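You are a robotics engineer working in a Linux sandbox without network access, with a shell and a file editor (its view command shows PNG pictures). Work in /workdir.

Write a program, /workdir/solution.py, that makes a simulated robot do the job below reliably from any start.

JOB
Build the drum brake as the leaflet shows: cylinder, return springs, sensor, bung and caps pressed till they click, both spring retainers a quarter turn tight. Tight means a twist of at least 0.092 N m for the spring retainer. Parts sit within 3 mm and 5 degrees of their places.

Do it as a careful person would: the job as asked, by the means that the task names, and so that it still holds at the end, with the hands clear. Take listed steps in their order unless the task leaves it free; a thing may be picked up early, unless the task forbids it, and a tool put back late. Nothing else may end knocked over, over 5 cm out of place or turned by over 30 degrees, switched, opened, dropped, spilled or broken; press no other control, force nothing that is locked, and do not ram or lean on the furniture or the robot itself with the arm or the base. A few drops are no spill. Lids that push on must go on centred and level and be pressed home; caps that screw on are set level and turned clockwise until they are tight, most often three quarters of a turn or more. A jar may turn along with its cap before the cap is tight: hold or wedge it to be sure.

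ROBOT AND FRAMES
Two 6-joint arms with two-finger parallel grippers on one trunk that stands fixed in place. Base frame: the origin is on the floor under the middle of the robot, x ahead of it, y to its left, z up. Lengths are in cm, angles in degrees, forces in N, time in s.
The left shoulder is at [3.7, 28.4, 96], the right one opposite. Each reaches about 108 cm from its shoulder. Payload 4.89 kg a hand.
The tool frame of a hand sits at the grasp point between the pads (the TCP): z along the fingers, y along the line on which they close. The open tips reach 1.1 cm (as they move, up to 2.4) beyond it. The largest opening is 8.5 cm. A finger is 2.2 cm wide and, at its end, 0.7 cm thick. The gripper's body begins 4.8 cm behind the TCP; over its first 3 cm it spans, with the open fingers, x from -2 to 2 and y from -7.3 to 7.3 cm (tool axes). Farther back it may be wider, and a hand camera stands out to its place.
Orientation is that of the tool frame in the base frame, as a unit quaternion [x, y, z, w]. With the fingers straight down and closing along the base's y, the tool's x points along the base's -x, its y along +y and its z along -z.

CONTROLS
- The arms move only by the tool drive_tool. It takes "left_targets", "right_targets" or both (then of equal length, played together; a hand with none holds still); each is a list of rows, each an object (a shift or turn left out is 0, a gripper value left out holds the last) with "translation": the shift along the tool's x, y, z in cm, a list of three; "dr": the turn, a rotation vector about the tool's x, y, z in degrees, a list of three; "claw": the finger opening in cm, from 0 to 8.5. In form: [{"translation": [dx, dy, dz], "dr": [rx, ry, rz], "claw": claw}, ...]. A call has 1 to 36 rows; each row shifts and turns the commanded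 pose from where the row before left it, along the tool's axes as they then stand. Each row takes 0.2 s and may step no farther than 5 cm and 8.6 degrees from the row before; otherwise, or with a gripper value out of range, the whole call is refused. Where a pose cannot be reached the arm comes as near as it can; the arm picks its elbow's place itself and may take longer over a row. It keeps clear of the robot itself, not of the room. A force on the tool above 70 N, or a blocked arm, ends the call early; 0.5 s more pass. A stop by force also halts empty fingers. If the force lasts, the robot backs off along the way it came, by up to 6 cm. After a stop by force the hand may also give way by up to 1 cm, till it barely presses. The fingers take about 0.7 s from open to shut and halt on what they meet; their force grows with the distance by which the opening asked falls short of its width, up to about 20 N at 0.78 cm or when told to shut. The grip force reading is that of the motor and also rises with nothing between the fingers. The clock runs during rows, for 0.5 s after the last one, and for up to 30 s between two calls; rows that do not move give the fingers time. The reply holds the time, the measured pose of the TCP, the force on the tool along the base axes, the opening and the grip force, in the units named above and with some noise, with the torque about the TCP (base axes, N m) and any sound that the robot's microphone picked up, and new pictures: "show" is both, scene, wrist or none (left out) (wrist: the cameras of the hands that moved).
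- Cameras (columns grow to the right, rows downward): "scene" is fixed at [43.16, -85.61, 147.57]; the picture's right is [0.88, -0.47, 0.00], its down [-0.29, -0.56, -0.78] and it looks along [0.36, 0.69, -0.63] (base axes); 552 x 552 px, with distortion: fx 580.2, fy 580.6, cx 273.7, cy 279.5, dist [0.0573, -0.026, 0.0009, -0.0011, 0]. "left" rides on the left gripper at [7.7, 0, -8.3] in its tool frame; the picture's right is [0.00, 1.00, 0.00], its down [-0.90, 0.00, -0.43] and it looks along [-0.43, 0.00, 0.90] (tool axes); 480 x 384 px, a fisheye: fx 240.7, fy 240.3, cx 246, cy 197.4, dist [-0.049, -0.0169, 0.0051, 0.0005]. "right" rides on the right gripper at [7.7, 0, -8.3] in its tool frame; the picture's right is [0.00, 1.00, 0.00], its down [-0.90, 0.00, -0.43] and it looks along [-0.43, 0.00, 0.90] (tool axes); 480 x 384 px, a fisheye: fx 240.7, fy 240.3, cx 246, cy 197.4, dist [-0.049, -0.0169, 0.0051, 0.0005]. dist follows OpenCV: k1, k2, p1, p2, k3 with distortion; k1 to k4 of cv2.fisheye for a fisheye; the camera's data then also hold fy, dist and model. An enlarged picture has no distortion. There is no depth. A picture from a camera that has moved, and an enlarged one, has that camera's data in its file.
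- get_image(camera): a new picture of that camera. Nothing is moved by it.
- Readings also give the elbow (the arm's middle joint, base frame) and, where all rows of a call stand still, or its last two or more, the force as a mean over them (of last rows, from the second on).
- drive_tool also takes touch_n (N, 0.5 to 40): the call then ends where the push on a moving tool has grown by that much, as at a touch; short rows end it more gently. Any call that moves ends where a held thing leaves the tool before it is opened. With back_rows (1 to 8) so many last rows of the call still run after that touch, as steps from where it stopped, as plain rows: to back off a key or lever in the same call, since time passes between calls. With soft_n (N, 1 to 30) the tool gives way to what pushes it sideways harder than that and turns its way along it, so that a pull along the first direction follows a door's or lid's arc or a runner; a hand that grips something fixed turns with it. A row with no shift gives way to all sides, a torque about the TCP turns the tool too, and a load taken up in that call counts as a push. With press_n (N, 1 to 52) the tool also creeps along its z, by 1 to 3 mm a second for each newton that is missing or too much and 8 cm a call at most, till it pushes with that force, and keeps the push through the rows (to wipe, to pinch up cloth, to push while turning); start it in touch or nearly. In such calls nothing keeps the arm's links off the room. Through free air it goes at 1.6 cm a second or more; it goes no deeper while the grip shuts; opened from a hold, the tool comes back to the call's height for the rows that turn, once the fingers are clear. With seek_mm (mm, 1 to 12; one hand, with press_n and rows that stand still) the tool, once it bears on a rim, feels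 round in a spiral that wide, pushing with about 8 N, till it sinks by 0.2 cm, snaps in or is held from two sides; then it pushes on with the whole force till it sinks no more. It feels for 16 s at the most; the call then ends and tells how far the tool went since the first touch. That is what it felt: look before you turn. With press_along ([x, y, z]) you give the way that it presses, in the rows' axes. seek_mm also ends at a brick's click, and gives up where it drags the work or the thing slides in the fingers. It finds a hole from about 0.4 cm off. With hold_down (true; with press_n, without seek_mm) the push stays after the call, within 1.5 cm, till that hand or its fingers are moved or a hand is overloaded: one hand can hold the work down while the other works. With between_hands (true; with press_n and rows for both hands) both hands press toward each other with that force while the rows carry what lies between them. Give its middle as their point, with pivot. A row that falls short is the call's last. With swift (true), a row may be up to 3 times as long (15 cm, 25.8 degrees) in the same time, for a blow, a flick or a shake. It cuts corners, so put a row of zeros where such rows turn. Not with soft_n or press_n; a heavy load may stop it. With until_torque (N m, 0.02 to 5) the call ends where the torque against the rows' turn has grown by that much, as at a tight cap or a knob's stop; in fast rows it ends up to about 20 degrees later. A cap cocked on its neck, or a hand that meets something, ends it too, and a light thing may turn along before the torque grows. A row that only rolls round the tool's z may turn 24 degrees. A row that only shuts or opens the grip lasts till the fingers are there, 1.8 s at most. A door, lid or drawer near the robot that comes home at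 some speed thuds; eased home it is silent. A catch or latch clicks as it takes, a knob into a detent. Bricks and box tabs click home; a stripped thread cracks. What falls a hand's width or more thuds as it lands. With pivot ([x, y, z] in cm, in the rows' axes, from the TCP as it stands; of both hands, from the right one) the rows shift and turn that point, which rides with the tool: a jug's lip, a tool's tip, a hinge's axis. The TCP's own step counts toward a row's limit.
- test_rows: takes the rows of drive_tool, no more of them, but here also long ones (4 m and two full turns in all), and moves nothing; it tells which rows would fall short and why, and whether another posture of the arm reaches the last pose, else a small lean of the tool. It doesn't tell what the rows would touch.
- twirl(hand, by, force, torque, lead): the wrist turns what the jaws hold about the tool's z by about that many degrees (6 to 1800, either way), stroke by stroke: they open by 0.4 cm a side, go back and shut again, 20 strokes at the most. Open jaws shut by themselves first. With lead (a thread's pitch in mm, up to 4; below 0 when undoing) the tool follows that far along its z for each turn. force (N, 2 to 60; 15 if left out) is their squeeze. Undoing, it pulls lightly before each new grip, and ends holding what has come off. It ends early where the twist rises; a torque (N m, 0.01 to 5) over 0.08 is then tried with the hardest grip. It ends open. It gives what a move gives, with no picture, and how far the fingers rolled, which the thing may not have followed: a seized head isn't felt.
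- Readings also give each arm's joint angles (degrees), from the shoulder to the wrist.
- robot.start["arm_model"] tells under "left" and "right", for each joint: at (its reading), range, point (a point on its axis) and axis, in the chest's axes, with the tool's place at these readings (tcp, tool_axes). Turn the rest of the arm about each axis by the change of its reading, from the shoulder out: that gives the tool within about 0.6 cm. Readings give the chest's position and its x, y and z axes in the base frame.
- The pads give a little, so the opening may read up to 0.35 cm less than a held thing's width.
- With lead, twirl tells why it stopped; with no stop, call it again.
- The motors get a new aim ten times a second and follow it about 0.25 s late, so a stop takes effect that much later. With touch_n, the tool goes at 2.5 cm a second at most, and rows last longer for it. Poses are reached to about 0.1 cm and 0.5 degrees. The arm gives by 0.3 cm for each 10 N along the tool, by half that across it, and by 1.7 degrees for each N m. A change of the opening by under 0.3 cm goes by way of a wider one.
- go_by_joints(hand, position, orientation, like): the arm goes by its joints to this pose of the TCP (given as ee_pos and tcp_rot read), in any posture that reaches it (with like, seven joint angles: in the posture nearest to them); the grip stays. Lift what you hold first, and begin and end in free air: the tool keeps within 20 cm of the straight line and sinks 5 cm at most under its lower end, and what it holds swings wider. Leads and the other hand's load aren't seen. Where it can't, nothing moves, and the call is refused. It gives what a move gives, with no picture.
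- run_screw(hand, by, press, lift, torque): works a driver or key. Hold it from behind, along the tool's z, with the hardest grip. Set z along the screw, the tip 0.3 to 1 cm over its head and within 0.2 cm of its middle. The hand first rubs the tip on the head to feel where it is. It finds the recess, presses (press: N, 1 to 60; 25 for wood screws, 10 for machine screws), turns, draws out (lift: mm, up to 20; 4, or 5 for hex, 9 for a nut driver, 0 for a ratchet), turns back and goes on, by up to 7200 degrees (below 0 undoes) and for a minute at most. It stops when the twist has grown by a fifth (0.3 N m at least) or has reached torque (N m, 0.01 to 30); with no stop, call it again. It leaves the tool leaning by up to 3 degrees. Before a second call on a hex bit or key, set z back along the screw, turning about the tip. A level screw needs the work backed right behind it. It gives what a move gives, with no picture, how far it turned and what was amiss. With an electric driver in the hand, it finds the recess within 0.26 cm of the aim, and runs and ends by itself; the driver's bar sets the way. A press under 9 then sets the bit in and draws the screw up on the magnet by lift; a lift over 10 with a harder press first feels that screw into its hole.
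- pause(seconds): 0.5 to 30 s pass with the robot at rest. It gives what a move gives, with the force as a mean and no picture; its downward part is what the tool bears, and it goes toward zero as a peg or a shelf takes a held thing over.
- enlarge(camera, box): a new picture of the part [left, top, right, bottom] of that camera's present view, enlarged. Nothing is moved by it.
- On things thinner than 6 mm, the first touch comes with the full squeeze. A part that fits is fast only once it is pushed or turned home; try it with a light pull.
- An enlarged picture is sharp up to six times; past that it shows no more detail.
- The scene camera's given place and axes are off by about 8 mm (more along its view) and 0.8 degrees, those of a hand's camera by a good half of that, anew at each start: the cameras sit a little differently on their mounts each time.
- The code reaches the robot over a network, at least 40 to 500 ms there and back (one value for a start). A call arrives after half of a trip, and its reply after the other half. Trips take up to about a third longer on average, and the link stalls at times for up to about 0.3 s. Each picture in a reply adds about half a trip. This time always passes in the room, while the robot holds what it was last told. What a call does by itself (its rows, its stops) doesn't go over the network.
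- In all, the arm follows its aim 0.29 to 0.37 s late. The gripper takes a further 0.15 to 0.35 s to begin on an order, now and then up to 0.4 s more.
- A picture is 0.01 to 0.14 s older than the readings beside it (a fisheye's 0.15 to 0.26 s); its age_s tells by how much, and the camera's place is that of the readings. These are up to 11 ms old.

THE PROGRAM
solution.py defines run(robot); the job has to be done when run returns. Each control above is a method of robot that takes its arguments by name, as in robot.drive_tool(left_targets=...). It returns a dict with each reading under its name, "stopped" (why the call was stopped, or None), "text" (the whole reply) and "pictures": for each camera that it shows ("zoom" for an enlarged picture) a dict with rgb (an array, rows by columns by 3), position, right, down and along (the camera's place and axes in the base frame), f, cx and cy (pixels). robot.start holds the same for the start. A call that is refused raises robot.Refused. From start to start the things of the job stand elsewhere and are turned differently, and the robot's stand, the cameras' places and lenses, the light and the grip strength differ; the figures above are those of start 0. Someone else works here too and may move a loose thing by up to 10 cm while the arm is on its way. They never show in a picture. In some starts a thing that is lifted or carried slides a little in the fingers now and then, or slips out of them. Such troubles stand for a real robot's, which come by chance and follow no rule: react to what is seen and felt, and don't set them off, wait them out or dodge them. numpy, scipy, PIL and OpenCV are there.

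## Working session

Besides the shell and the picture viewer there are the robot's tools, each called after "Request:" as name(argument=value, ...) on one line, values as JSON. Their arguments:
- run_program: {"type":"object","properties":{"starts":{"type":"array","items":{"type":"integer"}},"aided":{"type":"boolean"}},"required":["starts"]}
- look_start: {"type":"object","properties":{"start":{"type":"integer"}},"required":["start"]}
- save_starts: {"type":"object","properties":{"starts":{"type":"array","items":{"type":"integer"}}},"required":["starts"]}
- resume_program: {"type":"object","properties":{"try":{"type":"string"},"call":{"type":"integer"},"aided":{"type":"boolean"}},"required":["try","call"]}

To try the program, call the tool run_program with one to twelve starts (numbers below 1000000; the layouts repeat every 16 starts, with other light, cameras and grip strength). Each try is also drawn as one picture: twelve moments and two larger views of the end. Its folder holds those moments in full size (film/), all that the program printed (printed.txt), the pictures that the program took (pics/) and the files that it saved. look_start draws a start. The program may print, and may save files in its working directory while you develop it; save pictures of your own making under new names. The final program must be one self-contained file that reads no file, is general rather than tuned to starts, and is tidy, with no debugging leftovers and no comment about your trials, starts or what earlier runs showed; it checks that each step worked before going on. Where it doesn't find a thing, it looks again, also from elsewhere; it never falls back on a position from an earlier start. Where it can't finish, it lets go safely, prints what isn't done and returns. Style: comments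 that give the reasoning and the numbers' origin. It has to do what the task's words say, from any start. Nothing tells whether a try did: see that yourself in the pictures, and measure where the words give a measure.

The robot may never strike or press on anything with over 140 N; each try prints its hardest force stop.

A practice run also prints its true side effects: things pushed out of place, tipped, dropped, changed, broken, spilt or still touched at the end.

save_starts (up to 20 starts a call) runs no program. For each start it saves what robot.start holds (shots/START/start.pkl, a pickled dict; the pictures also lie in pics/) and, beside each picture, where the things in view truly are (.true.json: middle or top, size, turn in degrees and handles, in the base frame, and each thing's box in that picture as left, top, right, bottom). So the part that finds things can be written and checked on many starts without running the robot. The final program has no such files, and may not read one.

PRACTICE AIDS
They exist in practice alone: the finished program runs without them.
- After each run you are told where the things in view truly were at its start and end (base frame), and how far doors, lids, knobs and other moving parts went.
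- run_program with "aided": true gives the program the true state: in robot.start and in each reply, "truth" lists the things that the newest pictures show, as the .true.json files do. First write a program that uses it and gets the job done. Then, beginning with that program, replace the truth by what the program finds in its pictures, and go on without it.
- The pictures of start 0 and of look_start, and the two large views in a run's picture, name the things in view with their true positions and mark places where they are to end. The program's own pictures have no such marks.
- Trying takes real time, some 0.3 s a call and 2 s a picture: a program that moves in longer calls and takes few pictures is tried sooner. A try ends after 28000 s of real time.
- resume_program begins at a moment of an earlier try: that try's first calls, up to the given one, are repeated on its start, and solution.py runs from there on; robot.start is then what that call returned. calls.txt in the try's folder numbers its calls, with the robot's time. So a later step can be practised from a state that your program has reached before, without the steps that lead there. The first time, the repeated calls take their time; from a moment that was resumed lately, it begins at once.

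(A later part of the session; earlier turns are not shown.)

```bash
cd /workdir; cat src/k_work.py
```

```text
# ---------------------------------------------------------------------------- handling

ATTEMPTS = 10
PLUMB = unit((-0.12, 0, -1))  # the arm gives in such a way that a push aimed thus bears straight down
TIGHT = 0.12  # N m: the 0.092 that are asked for, and twice the noise of a mean of three readings


def steepest(tool):
    """The steepest way along which the pads can slide past the part's sides."""
    return unit(tool.R[2, 1] * tool.R[:, 1] - Z)


def in_hand(arm, views):
    """The best fit of the held part. The pads square it up and centre it, but it may slide and turn on them."""
    body, pose, (across, closing, ahead) = arm.part.body, arm.part.pose, arm.pose.R.T
    slid = [pose.shifted(x * across + z * ahead) for x, z in ((0, 0.5), (0, 1), (0, -0.5), (0.6, 0), (-0.6, 0), (1.2, 0), (-1.2, 0))]
    swung = [pose.turned(turn(closing, degrees), arm.pose(2 * Z)) for degrees in (6, -6, 15, -15, 30, -30, 55, -55)]
    fit, *others = (Fit(body, guess, views, belief=(guess, arm.pose.R, (0.6, 0.1, 0.6, 20, 20, 5)), most=300)
                    for guess in [pose, *slid, *swung])
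    return max([fit, *others], key=lambda one: one.score * min(0.5 + one.seen, 1) + 0.04 * (one is fit))


def shown(arm, degrees):
    """How much of the held part is to be seen from opposite the hand's camera, or so many degrees to one side of that."""
    body, eye = arm.part.body, turn(Z, degrees) @ (-15, 0, -8)
    points = arm.hold(thinned(body.skin, 1000))
    points = points[~arm.hand.body.hides(points, eye, 9)]
    return len(np.unique(((points @ frame(Z, eye))[:, :2] * 4).round(), axis=0))


def seen_from_wrist(arm, view):
    """Where the hand's own camera shows the held part's outline, in cm across its line of sight."""
    body, pose = arm.part.body, arm.part.pose
    sight = frame(arm.pose.R[:, 1], arm.part.middle - view.eye.p)
    fit = Fit(body, pose, [view], (0.25, 0.1), belief=(pose, sight, (0.5, 0.01, 0.01, 0.1, 2, 0.1)))
    return (fit.pose(thinned(body.skin, 50)) - arm.pose.p) @ sight[:, 0], fit.score


def insert(arm, goal, way):
    """Push the held part this way, and feel for the hole if it bears on a rim; whether it went home."""
    kind = arm.part.kind

    def short():
        return (goal.p - arm.pose.p) @ way

    def note(what):  # DEBUG
        log('  ', what, arm.pose.p - goal.p, arm.force, 'CLICK' * arm.clicked)  # DEBUG

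    def home():  # a catch or a thread begins up to 3 mm above the seat
        return arm.clicked or short() < (0.45 if kind is RETAINER else 0.25)

    def push(force):
        for _ in range(4):
            before = short()
            arm.press(way, force, rows=5)
            note(f'p{force}')  # DEBUG
            if home() or before - short() < 0.3:
                return

    if not home():
        arm.move(goal, pace=0.2, touch_n=4)
    note('down')  # DEBUG
    push(6)
    if kind.clicks and not arm.clicked:
        push(12)  # from about 15 N on, parts slide in the fingers
    if not home():
        arm.press(way, 10, seek_mm=3)
        note('seek')  # DEBUG
    return home()


def flatten_pawl(arm, goal):
    """The pawl tips toward its tail by 5 degrees and jams so, and its cap would catch before it has pressed it flat.
    A cap only catches when it is centred; so it presses the pawl down while it is held to one side on the pin."""
    arm.move(goal, pace=0.1, touch_n=2)
    for radius in (0.08, 0.16):  # it may bear on the shoulder under the pin's point
        if arm.pose.p[2] > goal.p[2] + 0.23:
            circle = [arm.pose.shifted(radius * way) for way in bearing(np.arange(0, 400, 40))]
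            arm.drive([*circle, arm.pose], **arm.pushing(-Z, 1.5))
    log('   enter', arm.pose.p - goal.p, arm.force, arm.clicked)  # DEBUG
    centred = arm.pose
    arm.press(-Y, 4)
    log('   aside', arm.pose.p - goal.p, arm.force, arm.clicked)  # DEBUG
    arm.press(PLUMB, 7, rows=6)
    log('   flat', arm.pose.p - goal.p, arm.force, arm.clicked)  # DEBUG
    arm.move(arm.pose.shifted((centred.p - arm.pose.p) * Y), pace=0.05, rest=2, **arm.pushing(-Z, 6))
    log('   back', arm.pose.p - goal.p, arm.force, arm.clicked)  # DEBUG


def tighten(arm, seat):
    """Turn a retainer to its stop. It draws itself down by 2.7 mm on the way; the last steps are small,
    because the pads ride over its flutes at about 0.17 N m."""
    arm.move(arm.pose.turned(turn(-Z, 72), seat.p), rest=1, **arm.pushing(-Z, 4))
    near, twists = arm.pose, []
    for degrees in range(2, 100, 2):
        arm.move(near.turned(turn(-Z, degrees), seat.p))
        twists.append(arm.torque[2] + np.cross((arm.pose.p - seat.p) / 100, arm.force)[2])
        if sum(twists[-3:]) / 3 > TIGHT - 0.015 * (degrees > 40):
            log('  twist', np.array(twists))  # DEBUG
            return
    log('  twist', np.array(twists))  # DEBUG
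    raise Trouble('it did not get tight')


class Fitter:
    """Brings the parts to their seats, one at a time."""

    def __init__(self, arms):
        self.arms, self.eyes = arms, Eyes(arms)
        self.bench = self.eyes.bench
        self.last = None  # the part in work, where it was last known to be
        self.tried = []   # the grasps that were tried on it

    def access(self, tool, width, part):
        """How wide the jaws best open to get to this grasp and away from it, and the way there; None if there is none."""
        bench = self.bench
        for space, way in ((bench.relief, steepest(tool)), (bench.hollows(), tool.z)):
            for slack, margin in ((2.0, 0.7), (1.3, 0.5), (0.9, 0.3), (3.5, 0.3), (5, 0.3), (SLACK, 0)):
                opening = min(width + slack, WIDE_OPEN)
                points = tool(hand_at(round(opening, 1)).fingers) - np.outer((0, 0.4, 0.8, 1.5, 2.5, 4), way)[:, None]
                if (space.gap(points, margin).min() > 0.04 and bench.relief.gap(points[-1], 0) > 0
                        and part.body.distance(part.pose.inv(points)).min() > 0.05 + margin / 3):
                    return opening, way
        return None

    def way_out(self, arm):
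        """The shortest level shift that draws the held part from under the brake without meeting anything."""
        bench, part = self.bench, arm.part
        roof = Relief.level(0).plus([(PLATE, bench.brake)] + [(one.body, one.pose) for one in bench.parts if one.seated])
        points = np.vstack([part.pose(thinned(part.body.skin, 500)), arm.pose(thinned(arm.hand.fingers, 300))]) + 0.25 * Z
        # what it costs to brush against each thing; a loose one gives way
        things = [(10, *thing) for thing in bench.fixed] + [(10 if one.seated else 2.5, one.body, one.pose) for one in bench.parts]
        least, best = np.inf, None
        for way in bearing(np.arange(0, 360, 15)):
            brushing = 0
            for length in np.arange(0, 40, 0.25):
                if brushing + length >= least:
                    break
                moved = points + length * way
                brushing += sum(cost for cost, body, at in things if body.distance(at.inv(moved), 0.1).min() < 0.05)
                under, *close = (roof.gap(moved, margin) < -0.2 for margin in (0, 0.2, 0.4, 0.7))
                if not under and brushing + length + sum(close) < least:
                    least, best = brushing + length + sum(close), length * way
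        return best

    def pick(self, part, plan):
        """Take the part up; the arm that holds it."""
        bench, kind = self.bench, part.kind
        self.last = part
        bench.update(remove=part)
        bench.missed.append(part.middle)
        arm, tool, width, gripped = first(
            (choice for choice in plan.pick_ups(part.pose)
             if all(np.greater(choice[1].gap(old), (0.6, 20)).any() for old in self.tried) and self.access(*choice[1:3], part)),
            'no hand can get at it')
        self.tried.append(tool)
        opening, way = self.access(tool, width, part)
        arm.travel(tool.shifted(-4 * way), bench.skyline, claw=opening, rest=2)
        fit = Fit(part.body, part.pose, [arm.look(outline(part.body, part.pose, 0.6))], screens=bench.fixed + bench.things(),
                  belief=(part.pose, np.eye(3), (0.2, 0.2, 0.01, 0.3, 0.3, 3)))
        log('  pre', arm.name, tool.z, arm.opening, gripped.gap(part.pose)[1], fit.score, fit.seen, *kind.offset(fit.pose, part.pose))  # DEBUG
        if fit.seen > 0.2 and (fit.score < 0.35 or not kind.alike(fit.pose, part.pose, 0.25, 5)):
            raise Trouble('it is not where it was seen')
        for goal in (tool.shifted(-1.2 * way), tool):
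            if arm.move(goal, pace=0.5, touch_n=5)['stopped'] and arm.pose.gap(tool)[0] > 0.25:
                raise Trouble('the fingers met something on their way down')
        part.pose = gripped
        arm.take(part, width)
        if kind.alike(part.pose, plan.seat, kind.depth + 0.3, 15) or kind.offset(part.pose, plan.seat)[0] < 0.4:
            lifted = out = arm.pose.shifted((kind.depth + 0.3) * plan.seat.z)  # it sits wrong and has to come out again
        else:
            lifted = arm.pose.shifted(0.25 * Z)
            out = lifted.shifted(self.way_out(arm))
        if arm.move(lifted, out, out.shifted(-2.5 * way), pace=0.5, touch_n=12)['stopped']:
            raise Trouble('it did not come free')
        bench.missed.clear()
        return arm

    def inspect(self, arm):
        """Measure how the part lies in the fingers: the hand's own camera looks between them from one side,
        the other hand's from the other. Gives what the own camera saw, to tell later whether the part has slid."""
        skyline, other, part = self.bench.skyline, arm.other, arm.part
        other.park(skyline)
        aslant = arm.side * min(5 * part.body.radius, 40)
        if shown(arm, aslant) < 0.4 * shown(arm, 70 * arm.side):
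            aslant = 70 * arm.side
        station = Pose(self.bench.brake((-5 * arm.side, -7, 13)), turn(Z, -aslant) @ frame(arm.side * X, -Z))
        arm.travel(station.shifted(max(2 - arm.headroom(station, skyline), 0) * Z), skyline)
        post = other.aimed(part.middle, max(18, 2.9 * part.body.radius), sight_line(90 * arm.side, 32), 90 - 90 * arm.side, 0)
        post = post.shifted(max(1.5 - other.headroom(post, skyline), 0) * Z)
        while other.room(post) < 4:
            post = post.advanced(-1)
        other.travel(post, skyline, claw=WIDE_OPEN, rest=2)
        views = [one.look(outline(part.body, part.pose, 1.0)) for one in (arm, other)]
        fit = in_hand(arm, views)
        log('  insp', fit.score, fit.weakest, fit.seen, (arm.pose.inv @ fit.pose)(part.body.centre) - arm.hold(part.body.centre), rotvec(arm.pose.R.T @ fit.pose.R @ arm.hold.R.T), 'w', arm.opening)  # DEBUG
        if fit.score > 0.35:
            part.pose = right_way_round(part.kind, fit.pose, views)
            arm.hold = arm.pose.inv @ part.pose
        seen = seen_from_wrist(arm, views[0])
        other.park(skyline)
        if fit.score <= 0.35:
            raise Trouble('it could not be made out in the fingers')
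        return seen

    def hand_over(self, giver, meeting, grasp, width):
        taker, part, skyline = giver.other, giver.part, self.bench.skyline
        giver.travel(meeting, skyline)
        tool = part.pose @ grasp
        taker.travel(tool.advanced(-AWAY), skyline, claw=min(width + 1.6, WIDE_OPEN))
        try:
            for goal in (tool.advanced(-2.5), tool):
                if taker.move(goal, pace=0.5, touch_n=6)['stopped']:
                    raise Trouble('the hands met while passing it over')
            taker.take(part, width)
            giver, taker = taker, giver
        finally:  # the hand that is left without the part draws back
            taker.let_go(max(width, float(taker.opening)) + 1.6 * bool(taker.part))
            taker.move(taker.pose.advanced(-AWAY), pace=2)
        return giver

    def set_down(self, arm, tool):
        part = arm.part
        arm.travel(tool.shifted(2 * Z), self.bench.skyline)
        arm.move(tool.shifted(-0.05 * Z), pace=0.2, touch_n=3)
        self.release(arm)
        return self.eyes.find(part.kind, part)

    def release(self, arm):
        width = max(arm.width, float(arm.opening))
        opening, way = self.access(arm.pose, width, arm.part) or (width + SLACK, arm.pose.z)
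        arm.let_go(opening)
        arm.move(arm.pose.shifted(-4 * way), pace=0.8)

    @contextlib.contextmanager
    def steadying(self, arm):
        """This hand holds the cylinder down meanwhile: a push of 7 N at the bore would tip it out of its catch."""
        lean = frame(arm.side * X, (0.2, -0.65 * arm.side, -1))
        tool = Pose(self.bench.brake(CYLINDER.seats[0]((CYLINDER.body.high + 0.6) * Z)), lean).advanced(-tip_reach(0))
        arm.travel(tool.advanced(-AWAY).shifted(0.6 * Z), self.bench.skyline, claw=0)
        try:
            if arm.move(tool.shifted(0.6 * Z), pace=0.5, touch_n=5)['stopped']:
                raise Trouble('the hand that was to steady the cylinder met something')
            arm.move(tool, pace=0.15, touch_n=3)
            arm.press(PLUMB, 8)
            arm.press(PLUMB, 25, rows=5, hold_down=True)
            log('  steady', arm.pose.p - tool.p, arm.force)  # DEBUG
            yield
        finally:
            arm.move(arm.pose.shifted(-1.8 * PLUMB), pace=0.3)
            arm.move(tool.advanced(-AWAY).shifted(1.5 * Z), pace=1)

    def bring(self, arm, goal, seat, seen):
        """Whether the part went into its seat and was let go there; if not, it is still held."""
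        part = arm.part
        start = goal.shifted((part.kind.depth + 0.35) * seat.z)
        arm.travel(start.shifted(3 * Z), self.bench.skyline, rest=1)
        now = seen_from_wrist(arm, arm.look(outline(part.body, part.pose, 1.0)))
        log('  slid', abs(now[0] - seen[0]).max(), seen[1], now[1])  # DEBUG
        if abs(now[0] - seen[0]).max() > 0.08 + 0.01 * part.body.radius or now[1] < 0.6 * seen[1]:
            return False
        if not arm.move(start, pace=0.5, touch_n=5)['stopped']:
            with self.steadying(arm.other) if part.kind is PISTON else contextlib.nullcontext():
                arm.settle(start, free=seat.z)
                arm.clicked = False
                if part.kind is CAP and seat.p[1] > self.bench.brake.p[1]:
                    flatten_pawl(arm, goal)
                if insert(arm, goal, -seat.z):
                    if part.kind is RETAINER:
                        tighten(arm, seat)
                    self.release(arm)
                    return True
                arm.move(start, pace=0.5)
        arm.move(start.shifted(3 * Z), pace=0.5)
        return False

    def press_home(self, plan, most):
        """Press on top of a part, harder than the grip on its sides allows; whether that made it click."""
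        arm, tool = first(plan.pushes(), 'there is no room to press on it')
        arm.travel(tool.shifted(2 * Z), self.bench.skyline, claw=0)
        arm.clicked = False
        arm.move(tool, pace=0.2, touch_n=4)
        for force in range(8, most + 1, 8):
            if not arm.clicked:
                arm.press(PLUMB, force, rows=5)
                log('   top', plan.kind.name, force, arm.pose.p - tool.p, arm.clicked)  # DEBUG
        arm.move(tool.shifted(3 * Z), pace=1)
        return arm.clicked

    def mend(self):
        """A pop tells that some catch has let go: press on the clicked parts, the nearest first, until one clicks again."""
        bench = self.bench
        for _ in range(ATTEMPTS):
            pops = self.arms[0].pops or self.arms[1].pops
            if not pops:
                return
            where = pops.pop()
            for part in sorted(bench.parts, key=lambda one: norm(one.pose(one.body.skin) - where).min()):
                with contextlib.suppress(Trouble):
                    if part.seated and part.kind.clicks and self.press_home(Plan(part.kind, part.pose, self.arms, bench), 16):
                        break

    def check(self, kind, seat):
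        """Look at the seat from two sides. The pawl tips until its cap holds it down; the narrow lever's roll is hard to see."""
        views = self.eyes.views_of(Part(kind, seat, 0), 1.0)
        part = self.bench.judged(kind, seat, views, reaches=(0.5, 0.25, 0.12, 0.08))
        log('  check', part.score, (part.middle - seat(kind.body.centre)) @ seat.R, rotvec(seat.R.T @ kind.like(part.pose, seat).R))  # DEBUG
        if part.score < 0.3 or not kind.alike(right_way_round(kind, part.pose, views), seat, 0.28, 15 if kind is LEVER else 8):
            raise Trouble('it does not sit right')
        part.seated = True
        self.bench.update(add=part)

    def attempt(self, plan):
        kind, seat = plan.kind, plan.seat
        known = [] if self.last else self.bench.loose(kind)
        arm = self.pick(min(known, key=lambda part: norm(part.middle - seat.p), default=None)
                        or self.eyes.find(kind, self.last), plan)
        for _ in range(6):
            seen = self.inspect(arm)
            step, where = plan.next_step(arm, arm.width)
            log('  step', step)  # DEBUG
            if step == 'hand over':
                arm = self.hand_over(arm, *where)
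            elif step == 'set down':
                arm = self.pick(self.set_down(arm, where), plan)
            elif self.bring(arm, where, seat, seen):
                if kind.clicks and not arm.clicked and not self.press_home(plan, 40):
                    raise Trouble('it did not click')
                return self.check(kind, seat)
        raise Trouble('it would not go in')

    def free_hands(self):
        """After a trouble: what rests on something is let go there, what hangs in the air is laid on the bench."""
        bench = self.bench
        for arm in sorted(self.arms, key=lambda one: not one.part):
            part = arm.part
            if part and arm.opening < 0.15:
                arm.let_go(0)
            elif part:
                if bench.relief.gap(part.pose(part.body.skin), 0) > 0.8:
                    tools = stacked([Pose(p, DOWN) for p in bench.brake(lattice(range(-56, 57, 2), range(-12, 13, 2), [BENCH + 2.6]))])
                    crowd = sum(bench.relief.height(tools.p, margin) > bench.level + 0.1 for margin in (2, 4, 7))
                    tool = tools[(crowd + arm.strain(tools, bench.skyline) + norm(tools.p - arm.pose.p) / 100).argmin()]
                    arm.travel(tool.shifted((3 + 2 * part.body.radius) * Z), bench.skyline)
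                    arm.move(tool, pace=0.4, touch_n=4)
                self.release(arm)
                continue
            if arm.headroom(arm.pose, bench.skyline) < 0:
                arm.move(arm.pose.advanced(-4), pace=0.8)

    def fit(self, kind, seat):
        plan = Plan(kind, seat, self.arms, self.bench)
        self.last, self.tried = None, []
        for _ in range(ATTEMPTS):
            try:
                if self.last:
                    self.free_hands()
                return self.attempt(plan)
            except Trouble as trouble:
                print(f'{kind.name}: {trouble}')
        raise Trouble(f'the {kind.name} could not be fitted')


def withdraw(arm):
    """Lower what the hand still holds until it rests, let go, and get clear of the work."""
    with contextlib.suppress(Trouble):
        if arm.part:
            arm.move(arm.pose.shifted(-30 * Z), pace=0.5, touch_n=4)
    if arm.part:
        arm.let_go(arm.opening + SLACK)
    arm.park(Relief.level(WORK_HEIGHT + 15))


def run(robot):
    arms = [Arm(robot, 'left'), Arm(robot, 'right')]
    arms[0].other, arms[1].other = arms[1], arms[0]
    to_do = [(kind, seat) for kind in KINDS for seat in kind.seats]
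    try:
        fitter = Fitter(arms)
        fitter.eyes.take_stock()
        while to_do:
            kind, seat = to_do[0]
            fitter.fit(kind, fitter.bench.brake @ seat)
            to_do.pop(0)
            fitter.mend()
        print('The brake is built.')
    except (Trouble, Missing) as trouble:
        print(f'Stopped: {trouble}. Not fitted: {", ".join(kind.name for kind, _ in to_do)}.')
    for arm in arms:
        withdraw(arm)
```

```bash
cd /workdir; cat src/e_arm.py; for s in 48 49 50 51 52 53 54 56; do echo "=== $s"; grep -n -A14 "enter" runs/031_start$s/log.txt | cut -c1-150 | head -40; done
```

```text
# ---------------------------------------------------------------------------- the arms

class Relief:
    """The height of everything on the bench over a millimetre grid."""

    LOW, SHAPE = np.array([30, -90]), (1100, 1800)

    def __init__(self, heights):
        self.maps = {0: heights}  # by the margin that is kept round things; in hundredths of a cm

    @classmethod
    def level(cls, height):
        return cls(np.full(cls.SHAPE, round(100 * height), np.int16))

    def cells(self, points):
        return tuple(np.clip((points[..., i] - self.LOW[i]) * 10, 0, self.SHAPE[i] - 1).astype(int) for i in (0, 1))

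    def plus(self, things):
        heights = self.maps[0].copy()
        for body, pose in things:
            points = pose(body.shell)
            np.maximum.at(heights, self.cells(points), (100 * points[:, 2]).astype(np.int16))
        return Relief(heights)

    def height(self, points, margin=0.1):
        cells = round(10 * margin)
        if cells not in self.maps:
            square = int(0.42 * cells)  # squares and crosses add up to an octagon
            grown = cv2.dilate(self.maps[0], np.ones((2 * square + 1,) * 2, np.uint8))
            cross = cv2.getStructuringElement(cv2.MORPH_CROSS, (3, 3))
            self.maps[cells] = cv2.dilate(grown, cross, iterations=cells - square)
        return self.maps[cells][self.cells(points)] / 100

    def gap(self, points, margin):
        """How far the points could sink before one comes down within the margin of something."""
        return (points[..., 2] - self.height(points, margin)).min(-1)

    def gaps(self, poses, points, margin):
        """The same for each of a long stack of poses."""
        return np.concatenate([[]] + [self.gap(some(points), margin) for some in poses.batches()])


class Hollows(Relief):
    """A relief and, on it, things by their true shapes, so that there is room under them. It is much slower."""

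    def __init__(self, relief, things):
        super().__init__(relief.maps[0])
        self.things = things

    def gap(self, points, margin):
        nearest = np.min([body.distance(at.inv(points)).min(-1) for body, at in self.things], 0)
        return np.minimum(super().gap(points, margin), nearest - margin / 2 - 0.05)


DOWN = turn(Y, 180)
WIDE_OPEN = 8.5
REACH = 80.6  # upper arm and forearm make 81.7; a stretched arm is unsteady
ROLL = 168    # the last joint turns 175 degrees either way
TILT = 75     # a hand that leans more sideways brings two wrist joints into line
PARKED = 56   # how far to its side a hand waits; the other arm stays 24 cm short of that


class Arm:
    """One arm with its gripper and camera. Link lengths are those of robot.start['arm_model']."""

    def __init__(self, robot, name):
        self.robot, self.name = robot, name
        self.side = 1 if name == 'left' else -1
        self.base = np.array([6, 42 * self.side, 96])
        self.home = Pose([58, PARKED * self.side, 104], DOWN)
        self.other = self.cast = None
        self.clicked, self.pops = False, []  # whether a catch was heard to take; where the hand was when one let go
        self.part = self.hold = self.width = None  # what the hand holds, its pose in the tool's frame, its width there
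        self.read(robot.start)
        self.lens = robot.start['pictures'][name]
        self.mount = self.pose.inv @ Pose(self.lens['position'], frame(self.lens['down'], self.lens['along']))

    def read(self, reply):
        position, rotation, self.force, self.torque, self.opening = (
            np.array(reply[f'{self.name}_{key}'])
            for key in ('ee_pos', 'tcp_rot', 'wrist_force', 'torque', 'gripper_width'))
        self.pose = Pose(position, Rotation.from_quat(rotation).as_matrix())

    def call(self, control, **arguments):
        """Use one of the robot's controls, and listen for catches that take or let go meanwhile."""
        try:
            reply = control(**arguments)
        except self.robot.Refused as refusal:
            raise Trouble(f'a call was refused: {refusal}') from refusal
        for sound in (reply.get('heard') or '').split(','):
            if 'snap' in sound:
                self.clicked = True
            elif 'pop' in sound:
                self.clicked = False
                self.pops.append(self.pose.p)
        return reply

    @property
    def hand(self):
        return hand_at(round(float(self.opening), 1))

    def wrist(self, p, z):
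        """Where the wrist is, the way of the link that leads to it, and the end of the forearm."""
        wrist = p - 24.2 * z
        out = wrist - self.base
        across = bearing(heading(out) + self.side * np.degrees(np.arcsin(13.4 / np.maximum(norm(out[..., :2]), 14))) + 90)
        link = unit(np.cross(z, across))
        return wrist, link, wrist - 10 * link + 13.4 * self.side * across

    def posture(self, tool):
        """How far the arm stretches and the last joint rolls to bring the tool there."""
        _, link, end = self.wrist(tool.p, tool.z)
        return norm(end - self.base), np.degrees(np.arctan2(dot(tool.R[..., 1], link), -dot(tool.R[..., 0], link)))

    def reaches(self, tool):
        stretch, roll = self.posture(tool)
        return (stretch < REACH) & (stretch > 28) & (abs(roll) < ROLL) & (angle(tool.z, -Z) < TILT)

    def rolled(self, p, z, roll):
        """The tool's pose with the last joint at this angle."""
        link = self.wrist(p, z)[1]
        roll = np.radians(roll)[..., None]
        return Pose(p, frame(np.sin(roll) * link - np.cos(roll) * np.cross(z, link), z))

    def joints(self, tool):
        """The middles of the three wrist joints; their housings stay within 7 cm of them."""
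        wrist, link, end = self.wrist(tool.p, tool.z)
        return np.stack([wrist, wrist - 10 * link, end], -2)

    def strain(self, tool, relief):
        """A cost for working near the arm's limits; infinite beyond them, or with the wrist too close to something."""
        (stretch, roll), joints = self.posture(tool), self.joints(tool)
        across = np.maximum((-self.side * joints[..., 1]).max(-1), -self.side * tool.p[..., 1])
        possible = self.reaches(tool) & self.reaches(tool.shifted(4 * Z)) & (relief.gap(joints, 7) > 8) & (across < PARKED - 24)
        cost = 0.2 * np.maximum(stretch - 78, 0) + 0.5 * (roll / ROLL) ** 4 + 0.04 * np.maximum(across - 10, 0)
        return np.where(possible, cost, np.inf)

    def room(self, tool, other_tool=None):
        """The distance left to the other arm, both taken as chains of balls."""
        middles = [(0, 0, 0), (0, 0, -7), (8, 0, -10), (0, 0, -16)]
        radii = np.array([4, 7.5, 3.5, 5.5, 7, 7, 7])
        mine, its = (np.concatenate([pose(middles), arm.joints(pose)], -2)
                     for arm, pose in ((self, tool), (self.other, other_tool or self.other.pose)))
        return (norm(mine[..., None, :] - its) - radii[:, None] - radii).min((-1, -2))

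    def headroom(self, tool, relief):
        """How far the hand and its load could sink, with a wide berth round everything."""
        points = [self.hand.corners, hand_at(WIDE_OPEN).corners, self.hand.rest]
        if self.part:
            points.append(self.hold(thinned(self.part.body.skin, 300)))
        return np.minimum(relief.gap(tool(np.vstack(points)), 2), relief.gap(self.joints(tool), 7) - 7)

    def drive(self, poses, claw=None, rest=0, **options):
        """Go through these poses, a row each, and stand still for some more."""
        steps = [a.inv @ b for a, b in zip([self.pose, *poses], poses)]
        rows = [{'translation': s.p.tolist(), 'dr': rotvec(s.R).tolist()} for s in steps] + [{} for _ in range(rest)]
        if claw is not None:
            rows[0]['claw'] = float(claw)
        for calls_left in range(-(-len(rows) // 36), 0, -1):
            count = len(rows) // calls_left
            reply = self.call(self.robot.drive_tool, **{f'{self.name}_targets': rows[:count]}, **options)
            rows = rows[count:]
            self.read(reply)
            self.other.read(reply)
            for arm in (self, self.other):
                if arm.part:
                    arm.part.pose = arm.pose @ arm.hold
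                    if arm.opening < 0.15:
                        raise Trouble('it slipped out of the fingers')
            if reply['stopped']:
                break
        return reply

    def move(self, *goals, pace=4.8, **options):
        """Go straight from goal to goal, by at most pace cm a row."""
        poses = []
        for a, b in zip([self.pose, *goals], goals):
            length, degrees = a.gap(b)
            count = int(max(length / pace, degrees / 8.4)) + 1
            poses += [a.toward(b, (i + 1) / count) for i in range(count)]
        return self.drive(poses, **options)

    def pushing(self, way, force):
        """The options that make a call keep up this push."""
        return {'press_n': force, 'press_along': (way @ self.pose.R).tolist()}

    def press(self, way, force, rows=3, **options):
        return self.drive([], rest=rows, **self.pushing(way, force), **options)

    def take(self, part, width):
        """Shut the jaws on a part; the pads give, so the opening may read 0.35 cm less than its width."""
        self.drive([], claw=0, rest=2)
        self.part, self.hold, self.width = part, self.pose.inv @ part.pose, width
        if not max(width - 0.45, 0.15) < self.opening < width + 0.4:
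            raise Trouble(f'the jaws shut to {self.opening:.1f} cm instead of {width:.1f}')

    def let_go(self, opening):
        self.part = None
        self.drive([], claw=min(opening, WIDE_OPEN), rest=2)

    def settle(self, goal, within=0.06, free=np.zeros(3)):
        """Correct until the tool is there, except along the free way. The joints move in steps of about 1 mm."""
        for attempt in range(8):
            off = goal.p - self.pose.p
            if norm(off - free * (off @ free)) < within + 0.005 * attempt and self.pose.gap(goal)[1] < 0.5:
                return
            self.move(goal)

    def route(self, goal, relief):
        """Poses that lead to the goal, no higher than needed and without passing the last joint's stop."""
        first, last = self.posture(self.pose)[1], self.posture(goal)[1]
        swivel = np.hypot(last - first, angle(self.pose.z, goal.z)) + 0.7 * norm(goal.p - self.pose.p)
        share = np.linspace(0, 1, int(max(norm(goal.p - self.pose.p) / 3.5, swivel / 7.8)) + 2)[:, None]
        path = self.rolled(self.pose.p + share * (goal.p - self.pose.p),
                           unit(self.pose.z + share * (goal.z - self.pose.z)), first + share[:, 0] * (last - first))
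        if self.part:  # a load is carried low, so that it does not fall far if it slips
            path.p[:, 2] = min(self.pose.p[2], goal.p[2])
        needed = ndimage.maximum_filter1d(path.p[:, 2] - self.headroom(path, relief) + 1.5, 3)
        heights = np.maximum(path.p[:, 2], needed)
        path.p[:, 2] = np.minimum(np.maximum.accumulate(heights), np.maximum.accumulate(heights[::-1])[::-1])
        for _ in range(2):  # up there the arm reaches less far
            beyond = np.maximum(self.posture(path)[0] - REACH, 0)
            path.p -= beyond[:, None] * unit((path.p - self.base) * (1, 1, 0))
        return path

    def hindered(self, goal, relief, other_tool=None):
        """Whether the other arm is in the way to the goal."""
        here, between, there = (self.room(tool, other_tool).min() for tool in (self.pose, self.route(goal, relief), goal))
        return between < min(4, here - 0.5, there - 0.5) or there < 1

    def travel(self, goal, relief, **options):
        if self.hindered(goal, relief):
            if self.other.part:
                raise Trouble("the arms are in each other's way")
            self.other.park(relief)
        reply = self.move(*self.route(goal, relief), goal, pace=2 if self.part else 4.8, **options)
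        if reply['stopped'] or self.pose.gap(goal)[0] > 1.5: log(reply['text'], goal.p, goal.R, self.other.pose.R)  # DEBUG
        if reply['stopped'] or self.pose.gap(goal)[0] > 1.5:
            raise Trouble(f'the {self.name} arm did not arrive: {reply["stopped"] or "it fell short"}')

    def park(self, relief):
        if self.pose.gap(self.home)[0] > 2:
            self.move(*self.route(self.home, relief), self.home)

    def look(self, points):
        """An enlarged picture that just takes in these points; 80 px is the least box that adds detail."""
        eye = self.pose @ self.mount
        pixels = View(self.lens, eye).project(points)
        size = np.array(self.lens['rgb'].shape[1::-1])
        half = np.clip(np.ptp(pixels, axis=0).max(), 80, 330) / 2
        middle = np.clip((pixels.min(0) + pixels.max(0)) / 2, half, size - half)
        reply = self.call(self.robot.enlarge, camera=self.name, box=np.r_[middle - half, middle + half].tolist())
        view = View(reply['pictures']['zoom'], eye)
        view.tool, view.cast = self.pose, self.cast
        view.screens = [(arm.hand.body, arm.pose) for arm in (self, self.other)]
        return view

    def aimed(self, target, distance, sight, spin, off):
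        """Tool poses whose camera sees the target along this line, so many degrees toward the fingers."""
        inward = frame(bearing(spin), sight) @ turn(Y, off)
        return Pose(target - distance * sight - inward @ self.mount.p, inward)


def sight_line(azimuth, elevation):
    dip = np.radians(elevation)[..., None]
    return np.cos(dip) * bearing(azimuth) - np.sin(dip) * Z


def ball(middle, radius):
    return middle + radius * unit(lattice(*[(-1, 0, 1)] * 3))
=== 48
191:   enter [-0.07 -0.03  0.09] [-0.2 -0.5  1.2] False
192-   aside [-0.08 -0.14  0.11] [0.4 4.2 2.1] False
193-   flat [-0.12 -0.16 -0.04] [2.  4.2 5.3] False
194-   back [-0.11 -0.15 -0.04] [1.8 1.7 6.8] False
195-   down [-0.11 -0.15 -0.04] [1.8 1.7 6.8] 
196-   p6 [-0.11 -0.15 -0.04] [1.3 2.7 4.1] 
197-   p12 [-0.1  -0.16 -0.08] [-1.9  1.6 12.3] 
198-  ## 706 1977.9 snap None 0.01 2.41
199-   top pivot cap 8 [ 0.05  0.04 -0.09] True
200-  ## 707 1979.6 pop None 0.01 2.41
201-!! TROUBLE 707 1979.6 pic 194 [] [array([85.26,  7.4 , 86.43]), array([ 58.26, -56.04, 104.14])] truly [[87.8, -51.7, 74.5], [85.2, 7.3, 81.1]]
202-pivot cap: it did not click
203-  follow 194 pivot ca 0.85 -> pivot ca 0.77 [85.17  7.34 81.11] 1.0
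204-  pre left [ 0.06  0.05 -1.  ] 3.47 0.0 0.84 1.0 0.02 0.01
205-  ## 717 1997.8 snap None 1.48 2.41
--
210:   enter [-0.02 -0.02  0.13] [-0.6  1.3 -1.2] False
211-   aside [ 0.02 -0.12  0.16] [-1.8  3.1 -0.3] False
212-   flat [ 0.03 -0.15 -0.08] [-0.8  4.   8. ] False
213-  ## 731 2036.1 snap None 1.48 8.54
214-   back [ 0.02 -0.07 -0.07] [-2.7  3.3  6.9] True
215-   down [ 0.02 -0.07 -0.07] [-2.7  3.3  6.9] CLICK
216-   p6 [ 0.02 -0.04 -0.07] [-1.6  3.3  5.2] CLICK
217-  ## 733 2040.9 pop None 3.46 8.54
218-  ## 737 2050.7 snap None 0.0 8.54
219-   top pivot cap 8 [-0.01 -0.07 -0.09] True
220-  check 0.75 [-0.11 -0.06 -0.04] [0.71 0.08 0.  ]
221-   top pivot cap 8 [-0.02 -0.04 -0.05] False
222-   top pivot cap 16 [-0.03 -0.04 -0.06] False
223-   top red return spring 8 [-0.01 -0.01  0.12] False
224-   top red return spring 16 [-0.02 -0.    0.11] False
=== 49
219:   enter [ 0.07 -0.    0.1 ] [-0.5 -0.1  0.9] False
220-   aside [ 0.06 -0.17  0.1 ] [-0.5  5.5 -0.4] False
221-   flat [ 0.07 -0.13 -0.06] [-1.7  3.7  7.5] False
222-  ## 797 2184.9 snap None 8.49 1.48
223-   back [ 0.07 -0.09 -0.06] [-2.1  2.3  7. ] True
224-   down [ 0.07 -0.09 -0.06] [-2.1  2.3  7. ] CLICK
225-   p6 [ 0.07 -0.08 -0.06] [-1.4  1.1  6.2] CLICK
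226-  ## 799 2189.3 pop None 8.49 3.55
227-  ## 803 2198.7 snap None 8.49 0.0
228-   top pivot cap 8 [-0.06 -0.01 -0.08] True
229-  ## 804 2200.4 pop None 8.49 0.0
230-!! TROUBLE 804 2200.4 pic 214 [] [array([ 57.84,  55.78, 104.07]), array([85.15, -2.63, 86.39])] truly [[76.3, -56.4, 74.5], [85.3, -2.7, 81.1]]
231-pivot cap: it did not click
232-  follow 214 pivot ca 0.86 -> pivot ca 0.89 [85.25 -2.67 81.16] 1.0
233-  pre right [ 0.07  0.06 -1.  ] 3.45 0.0 0.87 1.0 0.03 0.01
--
239:   enter [0.09 0.02 0.07] [ 1.1 -1.4  0.8] False
240-   aside [ 0.06 -0.15  0.08] [ 1.9  4.5 -0.6] False
241-   flat [ 0.06 -0.13 -0.07] [3.1 3.9 6. ] False
242-   back [ 0.06 -0.11 -0.08] [3.6 1.9 4.4] False
243-   down [ 0.06 -0.11 -0.08] [3.6 1.9 4.4] 
244-   p6 [ 0.05 -0.11 -0.08] [3.2 2.4 6.3] 
245-   p12 [ 0.05 -0.1  -0.08] [ 1.4  1.8 11.9] 
246-  ## 832 2265.2 snap None 8.49 3.48
247-  check 0.73 [ 0.01 -0.03  0.02] [ 0.12  0.82 -0.  ]
248-   top pivot cap 8 [ 0.02 -0.04 -0.12] False
249-   top pivot cap 16 [ 0.02 -0.02 -0.13] False
250-  ## 842 2289.8 pop None 8.49 0.0
251-   top red return spring 8 [-0.13  0.14 -0.03] False
252-   top red return spring 16 [-0.14  0.14 -0.04] False
253-   top sensor 8 [ 0.05 -0.09 -0.02] False
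=== 50
198:   enter [ 0.01 -0.    0.11] [0.7 0.4 0.8] False
199-   aside [-0.01 -0.15  0.11] [-0.3  2.6  2.1] False
200-  ## 738 1857.6 snap None 8.51 1.49
201-   flat [-0.02 -0.1   0.02] [1.6 3.8 7.4] True
202-   back [-0.02 -0.09  0.02] [2.3 2.1 7.6] True
203-   down [-0.02 -0.09  0.02] [2.3 2.1 7.6] CLICK
204-   p6 [-0.02 -0.09  0.02] [2.7 2.6 4.8] CLICK
205-  check 0.82 [ 0.09 -0.01 -0.01] [0.56 0.3  0.  ]
206-== pivot cap 746 1871.8 pic 203
207-  pre right [ 0.23 -0.09 -0.97] 3.5 0.0 0.89 1.0 0.03 0.0
208-  insp 0.65 0.6 0.71 [-0.02  0.03 -0.01] [-0.35 -1.09 -0.04] w 1.45
209-  step seat
210-  slid 0.01 0.59 0.74
211-   down [-0.05  0.07  0.06] [-0.3 -1.7  2.6] 
212-  ## 765 1915.7 snap None 8.51 1.45
=== 51
185:   enter [-0.04 -0.06  0.05] [0.2 1.5 0.9] False
186-   aside [-0.04 -0.1   0.06] [0.7 3.1 0.2] False
187-  ## 658 1752.9 snap None 1.5 8.5
188-   flat [-0.02 -0.08 -0.05] [0.2 6.5 6.3] True
189-   back [-0.02 -0.07 -0.05] [1.7 3.8 4.7] True
190-   down [-0.02 -0.07 -0.05] [1.7 3.8 4.7] CLICK
191-   p6 [-0.02 -0.07 -0.05] [2.6 4.  4.9] CLICK
192-  check 0.74 [ 0.04 -0.05 -0.05] [0.56 0.36 0.  ]
193-== pivot cap 666 1766.1 pic 177
194-  pre right [ 0.01  0.01 -1.  ] 3.51 0.0 0.9 1.0 0.04 0.01
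195-  insp 0.66 0.55 0.94 [-0.05 -0.06  0.01] [ 0.43 -0.15 -0.03] w 1.47
196-  step seat
197-  slid 0.01 0.76 0.76
198-   down [ 0.05 -0.02  0.05] [0.4 0.6 1.4] 
199-  ## 685 1817.5 snap None 8.52 1.47
=== 52
217:   enter [-0.1  -0.05  0.08] [0.4 0.8 2.6] False
218-   aside [-0.14 -0.1   0.07] [0.7 4.2 1.8] False
219-  ## 789 1990.3 snap None 8.55 1.47
220-   flat [-0.12 -0.05  0.01] [3.  7.6 7.6] True
221-   back [-0.12 -0.05  0.01] [3.5 8.4 4.6] True
222-   down [-0.12 -0.05  0.01] [3.5 8.4 4.6] CLICK
223-   p6 [-0.12 -0.05  0.01] [3.1 7.3 4.6] CLICK
224-  check 0.76 [ 0.04 -0.1   0.02] [0.75 0.49 0.  ]
225-== pivot cap 797 2004.5 pic 212
226-  pre right [-0.    0.01 -1.  ] 3.49 0.0 0.85 1.0 0.07 0.01
227-  insp 0.67 0.63 0.98 [-0.05  0.04 -0.03] [ 1.5  -0.65 -0.09] w 1.49
228-  step seat
229-  slid 0.01 0.71 0.68
230-   down [ 0.09 -0.08  0.12] [1.  1.1 1.2] 
231-  ## 815 2050.9 snap None 8.55 1.49
=== 53
186:   enter [-0.05  0.1   0.1 ] [ 1.  -0.3  0.3] False
187-   aside [-0.07 -0.1   0.13] [ 0.9  3.4 -0.7] False
188-   flat [-0.09 -0.11 -0.05] [1.5 5.  7.2] False
189-   back [-0.08 -0.08 -0.05] [ 1.3 -0.8  6.2] False
190-   down [-0.08 -0.08 -0.05] [ 1.3 -0.8  6.2] 
191-   p6 [-0.08 -0.08 -0.05] [ 0.3 -0.2  5.1] 
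192-   p12 [-0.08 -0.08 -0.06] [-1.2 -1.4 12.2] 
193-  ## 718 1814.0 snap None 0.01 2.91
194-   top pivot cap 8 [ 0.07  0.07 -0.09] True
195-  ## 719 1815.6 pop None 0.01 2.91
196-!! TROUBLE 719 1815.6 pic 194 [] [array([85.21,  2.32, 86.49]), array([ 58.28, -56.04, 104.09])] truly [[64.2, -42.5, 75.5], [85.2, 2.3, 81.1]]
197-pivot cap: it did not click
198-  follow 194 pivot ca 0.92 -> pivot ca 0.83 [85.17  2.33 81.13] 1.0
199-  pre left [ 0.07  0.06 -1.  ] 3.48 0.0 0.88 1.0 0.07 0.01
200-  insp 0.72 0.67 0.93 [-0.09  0.01  0.05] [ 0.63 -0.39  0.14] w 1.48
--
203:   enter [0.13 0.1  0.46] [-0.8 -0.9  1.9] False
204-   aside [ 0.14 -0.32  0.46] [-1.   2.5  2.5] False
205-   flat [ 0.07 -0.19  0.05] [-0.4  4.   2.2] False
206-  ## 747 1875.8 snap None 1.48 8.51
207-   back [ 0.08 -0.07 -0.05] [-0.5  1.1  5.7] True
208-   down [ 0.08 -0.07 -0.05] [-0.5  1.1  5.7] CLICK
209-   p6 [ 0.08 -0.07 -0.05] [-1.7  2.1  5.7] CLICK
210-  check 0.79 [-0.    0.08 -0.02] [ 0.88  0.81 -0.  ]
211-   top pivot cap 8 [-0.05 -0.01 -0.03] False
212-   top pivot cap 16 [-0.07 -0.01 -0.05] False
213-  ## 759 1898.3 pop None 0.01 8.51
214-   top red return spring 8 [-0.09 -0.11  0.03] False
215-   top red return spring 16 [-0.11 -0.12  0.03] False
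216-   top sensor 8 [ 0.34 -0.03 -0.02] False
217-   top sensor 16 [ 0.32 -0.03 -0.03] False
=== 54
175:   enter [-0.09  0.04  0.16] [ 0.6 -0.2 -1.1] False
176-   aside [-0.13 -0.11  0.23] [2.2 3.3 0.1] False
177-   flat [-0.12 -0.1  -0.04] [2.1 1.5 5.8] False
178-   back [-0.12 -0.1  -0.04] [1.5 2.2 6.4] False
179-   down [-0.12 -0.1  -0.04] [1.5 2.2 6.4] 
180-   p6 [-0.12 -0.09 -0.04] [0.8 2.  6.3] 
181-   p12 [-0.13 -0.09 -0.06] [ 1.9  0.3 11.6] 
182-  ## 640 1912.4 snap stopped in row 12 (left hand): the force on the tool changed by as much as was asked; the commanded pose now l 0.0 2.82
183-  check 0.81 [-0.03 -0.09  0.  ] [ 0.28  0.03 -0.  ]
184-== pivot cap 645 1922.5 pic 177
185-  pre right [-0.01 -0.   -1.  ] 3.47 0.0 0.88 1.0 0.04 0.01
186-  insp 0.69 0.64 1.0 [-0.08  0.   -0.01] [-0.17 -0.91 -0.07] w 1.48
187-  step seat
188-  slid 0.01 0.76 0.73
189-   down [-0.04  0.02  0.06] [ 2.7 -0.9  1.7] 
=== 56
196:   enter [ 0.05 -0.02  0.07] [-1.   0.4  0.3] False
197-   aside [ 0.02 -0.09  0.1 ] [-0.8  4.7 -0.8] False
198-  ## 725 2000.5 snap None 8.46 1.47
199-   flat [-0.   -0.02 -0.05] [-1.6  5.1  6.7] True
200-   back [-0.   -0.02 -0.05] [-2.4  4.7  6.2] True
201-   down [-0.   -0.02 -0.05] [-2.4  4.7  6.2] CLICK
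202-   p6 [-0.   -0.02 -0.05] [-2.5  5.2  6.5] CLICK
203-  check 0.78 [ 0.07 -0.05  0.04] [0.53 0.55 0.  ]
204-== pivot cap 733 2016.3 pic 201
205-  pre right [ 0.    0.01 -1.  ] 2.34 0.0 0.87 1.0 0.05 0.01
206-  insp 0.71 0.67 0.93 [-0.07  0.   -0.01] [ 0.33 -0.18  0.07] w 1.51
207-  step seat
208-  slid 0.01 0.73 0.78
209-   down [0.02 0.05 0.11] [0.2 0.6 1.5] 
210-  ## 753 2067.1 snap None 8.46 1.51
```

```bash
cd /workdir; for s in 48 49 53; do echo "=== $s"; awk '/enter/{f=1} f' runs/031_start$s/log.txt | grep -v "top red\|top sensor\|top green\|top bung\|top wheel\|top cyl\|top rubber" | cut -c1-140 | sed -n '18,90p'; done
```

```text
=== 48
  step seat
  slid 0.0 0.72 0.77
   enter [-0.02 -0.02  0.13] [-0.6  1.3 -1.2] False
   aside [ 0.02 -0.12  0.16] [-1.8  3.1 -0.3] False
   flat [ 0.03 -0.15 -0.08] [-0.8  4.   8. ] False
  ## 731 2036.1 snap None 1.48 8.54
   back [ 0.02 -0.07 -0.07] [-2.7  3.3  6.9] True
   down [ 0.02 -0.07 -0.07] [-2.7  3.3  6.9] CLICK
   p6 [ 0.02 -0.04 -0.07] [-1.6  3.3  5.2] CLICK
  ## 733 2040.9 pop None 3.46 8.54
  ## 737 2050.7 snap None 0.0 8.54
   top pivot cap 8 [-0.01 -0.07 -0.09] True
  check 0.75 [-0.11 -0.06 -0.04] [0.71 0.08 0.  ]
   top pivot cap 8 [-0.02 -0.04 -0.05] False
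   top pivot cap 16 [-0.03 -0.04 -0.06] False
   top pivot cap 8 [-0.    0.11 -0.05] False
   top pivot cap 16 [-0.    0.11 -0.07] False
   top pivot cap 8 [-0.08  0.04 -0.05] False
   top pivot cap 16 [-0.09  0.02 -0.04] False
== pivot cap 843 2353.8 pic 202
  pre right [-0.    0.01 -1.  ] 3.49 0.0 0.88 1.0 0.02 0.01
  insp 0.72 0.7 0.94 [-0.05 -0.05  0.01] [-0.85 -0.81 -0.1 ] w 1.49
  step seat
  slid 0.01 0.73 0.8
   down [ 0.03 -0.08  0.02] [ 1.2 -0.4  1.6] 
  ## 859 2400.3 snap None 8.51 1.49
   p6 [ 0.03 -0.1  -0.01] [-0.5 -1.3  6.9] CLICK
  check 0.77 [ 0.1  -0.01  0.11] [0.66 0.9  0.  ]
The brake is built.
   tilts [('e piston', 5), ('e piston', 39), ('ivot cap', 1)]
== END 867 2418.9 cpu 158.29 MB 277
=== 49
  insp 0.71 0.65 0.93 [-0.1   0.07  0.08] [ 0.96  0.59 -0.12] w 1.5
  step seat
  slid 0.01 0.76 0.74
   enter [0.09 0.02 0.07] [ 1.1 -1.4  0.8] False
   aside [ 0.06 -0.15  0.08] [ 1.9  4.5 -0.6] False
   flat [ 0.06 -0.13 -0.07] [3.1 3.9 6. ] False
   back [ 0.06 -0.11 -0.08] [3.6 1.9 4.4] False
   down [ 0.06 -0.11 -0.08] [3.6 1.9 4.4] 
   p6 [ 0.05 -0.11 -0.08] [3.2 2.4 6.3] 
   p12 [ 0.05 -0.1  -0.08] [ 1.4  1.8 11.9] 
  ## 832 2265.2 snap None 8.49 3.48
  check 0.73 [ 0.01 -0.03  0.02] [ 0.12  0.82 -0.  ]
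   top pivot cap 8 [ 0.02 -0.04 -0.12] False
   top pivot cap 16 [ 0.02 -0.02 -0.13] False
  ## 842 2289.8 pop None 8.49 0.0
  ## 872 2367.5 snap None 0.02 0.0
   top pivot cap 8 [-0.15  0.08 -0.1 ] True
  ## 873 2369.2 pop None 0.02 0.0
  ## 903 2445.7 snap None 0.02 0.0
   top pivot cap 8 [ 0.06 -0.07 -0.1 ] True
  ## 906 2452.0 pop None 0.02 0.0
  ## 907 2453.9 snap None 0.02 0.0
   top pivot cap 8 [-0.09 -0.06 -0.08] True
   top pivot cap 8 [-0.16 -0.03 -0.09] False
   top pivot cap 16 [-0.18 -0.03 -0.11] False
  ## 942 2540.1 pop None 0.02 0.0
  ## 943 2542.0 snap None 0.02 0.0
   top pivot cap 8 [-0.02  0.12 -0.09] True
  ## 944 2543.7 pop None 0.02 0.0
  ## 974 2620.9 snap None 0.02 0.0
   top pivot cap 8 [ 0.24 -0.1  -0.09] True
  ## 975 2622.6 pop None 0.02 0.0
  ## 1005 2698.6 snap None 0.02 0.0
   top pivot cap 8 [ 0.04  0.18 -0.08] True
  ## 1006 2700.3 pop None 0.02 0.0
  ## 1035 2773.4 snap None 0.02 0.0
  ## 1036 2775.1 pop None 0.02 0.0
  ## 1066 2851.8 snap None 0.02 0.0
   top pivot cap 8 [ 0.21 -0.05 -0.07] True
  ## 1067 2853.5 pop None 0.02 0.0
== pivot cap 1094 2922.6 pic 222
  pre right [ 0.    0.01 -1.  ] 2.4 0.0 0.86 1.0 0.05 0.01
  ## 1101 2940.9  stopped in row 24 (right hand): the held thing left the tool; the commanded pose is now the measured one 0.02 0.0
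!! TROUBLE 1101 2940.9 pic 223 ['inspect', 'travel', 'move', 'drive'] [array([ 57.73,  55.89, 104.22]), array([ 73.98, -21.73,  86.61])] tru
pivot cap: it slipped out of the fingers
  follow 223 pivot ca 0.86 -> pivot ca 0.07 [ 74.33 -22.23  77.78] 0.62
  follow 227 pivot ca 0.79 -> pivot ca 0.81 [ 74.08 -28.59  74.54] 1.0
  pre right [-0. -0. -1.] 3.5 0.0 0.85 1.0 0.08 0.01
  insp 0.67 0.57 1.0 [-0.09 -0.04  0.02] [-0.02  0.02 -0.07] w 1.49
  step seat
  slid 0.01 0.76 0.77
   down [ 0.02 -0.09  0.13] [-0.4  2.   2.1] 
  ## 1132 3015.3 snap None 8.51 1.49
   p6 [ 0.03 -0.09  0.04] [-1.7  0.8  5.5] CLICK
  check 0.81 [ 0.1  -0.03  0.1 ] [0.54 1.4  0.  ]
  ## 1140 3032.6 snap None 8.51 0.01
  ## 1141 3034.3 pop None 8.51 0.01
   top pivot cap 8 [-0.08 -0.03 -0.03] False
   top pivot cap 16 [-0.08 -0.03 -0.05] False
  ## 1176 3122.8 snap None 0.03 0.01
   top pivot cap 8 [-0.11 -0.06 -0.09] True
   top pivot cap 8 [ 0.08 -0.03 -0.08] False
   top pivot cap 16 [ 0.08 -0.03 -0.09] False
== END 1207 3200.6 cpu 184.89 MB 287
=== 53
   enter [0.13 0.1  0.46] [-0.8 -0.9  1.9] False
   aside [ 0.14 -0.32  0.46] [-1.   2.5  2.5] False
   flat [ 0.07 -0.19  0.05] [-0.4  4.   2.2] False
  ## 747 1875.8 snap None 1.48 8.51
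   back [ 0.08 -0.07 -0.05] [-0.5  1.1  5.7] True
   down [ 0.08 -0.07 -0.05] [-0.5  1.1  5.7] CLICK
   p6 [ 0.08 -0.07 -0.05] [-1.7  2.1  5.7] CLICK
  check 0.79 [-0.    0.08 -0.02] [ 0.88  0.81 -0.  ]
   top pivot cap 8 [-0.05 -0.01 -0.03] False
   top pivot cap 16 [-0.07 -0.01 -0.05] False
  ## 759 1898.3 pop None 0.01 8.51
  ## 793 2003.2 snap None 0.01 0.0
   top pivot cap 8 [ 0.1   0.11 -0.06] True
  ## 794 2004.8 pop None 0.01 0.0
  ## 828 2109.0 snap None 0.01 0.0
   top pivot cap 8 [ 0.1   0.13 -0.07] True
  ## 829 2110.6 pop None 0.01 0.0
  ## 863 2215.0 snap None 0.01 0.0
   top pivot cap 8 [ 0.12 -0.06 -0.05] True
== pivot cap 864 2216.6 pic 202
  pre right [ 0.13 -0.23 -0.96] 3.5 0.0 0.84 1.0 0.01 0.01
  insp 0.64 0.58 0.72 [-0.02 -0.08  0.01] [ 1.43  0.48 -0.06] w 1.45
  step seat
  slid 0.0 0.57 0.72
   down [-0.06 -0.04  0.11] [0.1 0.  2.6] 
  ## 882 2266.3 snap None 8.51 1.45
   p6 [-0.03 -0.08  0.07] [ 0.  -2.3  5.7] CLICK
  check 0.73 [ 0.11 -0.03  0.  ] [1.16 0.02 0.  ]
The brake is built.
   tilts [('e piston', 6), ('e piston', 5), ('er strut', 180), ('ter pawl', 1)]
== END 890 2280.6 cpu 162.87 MB 288
```

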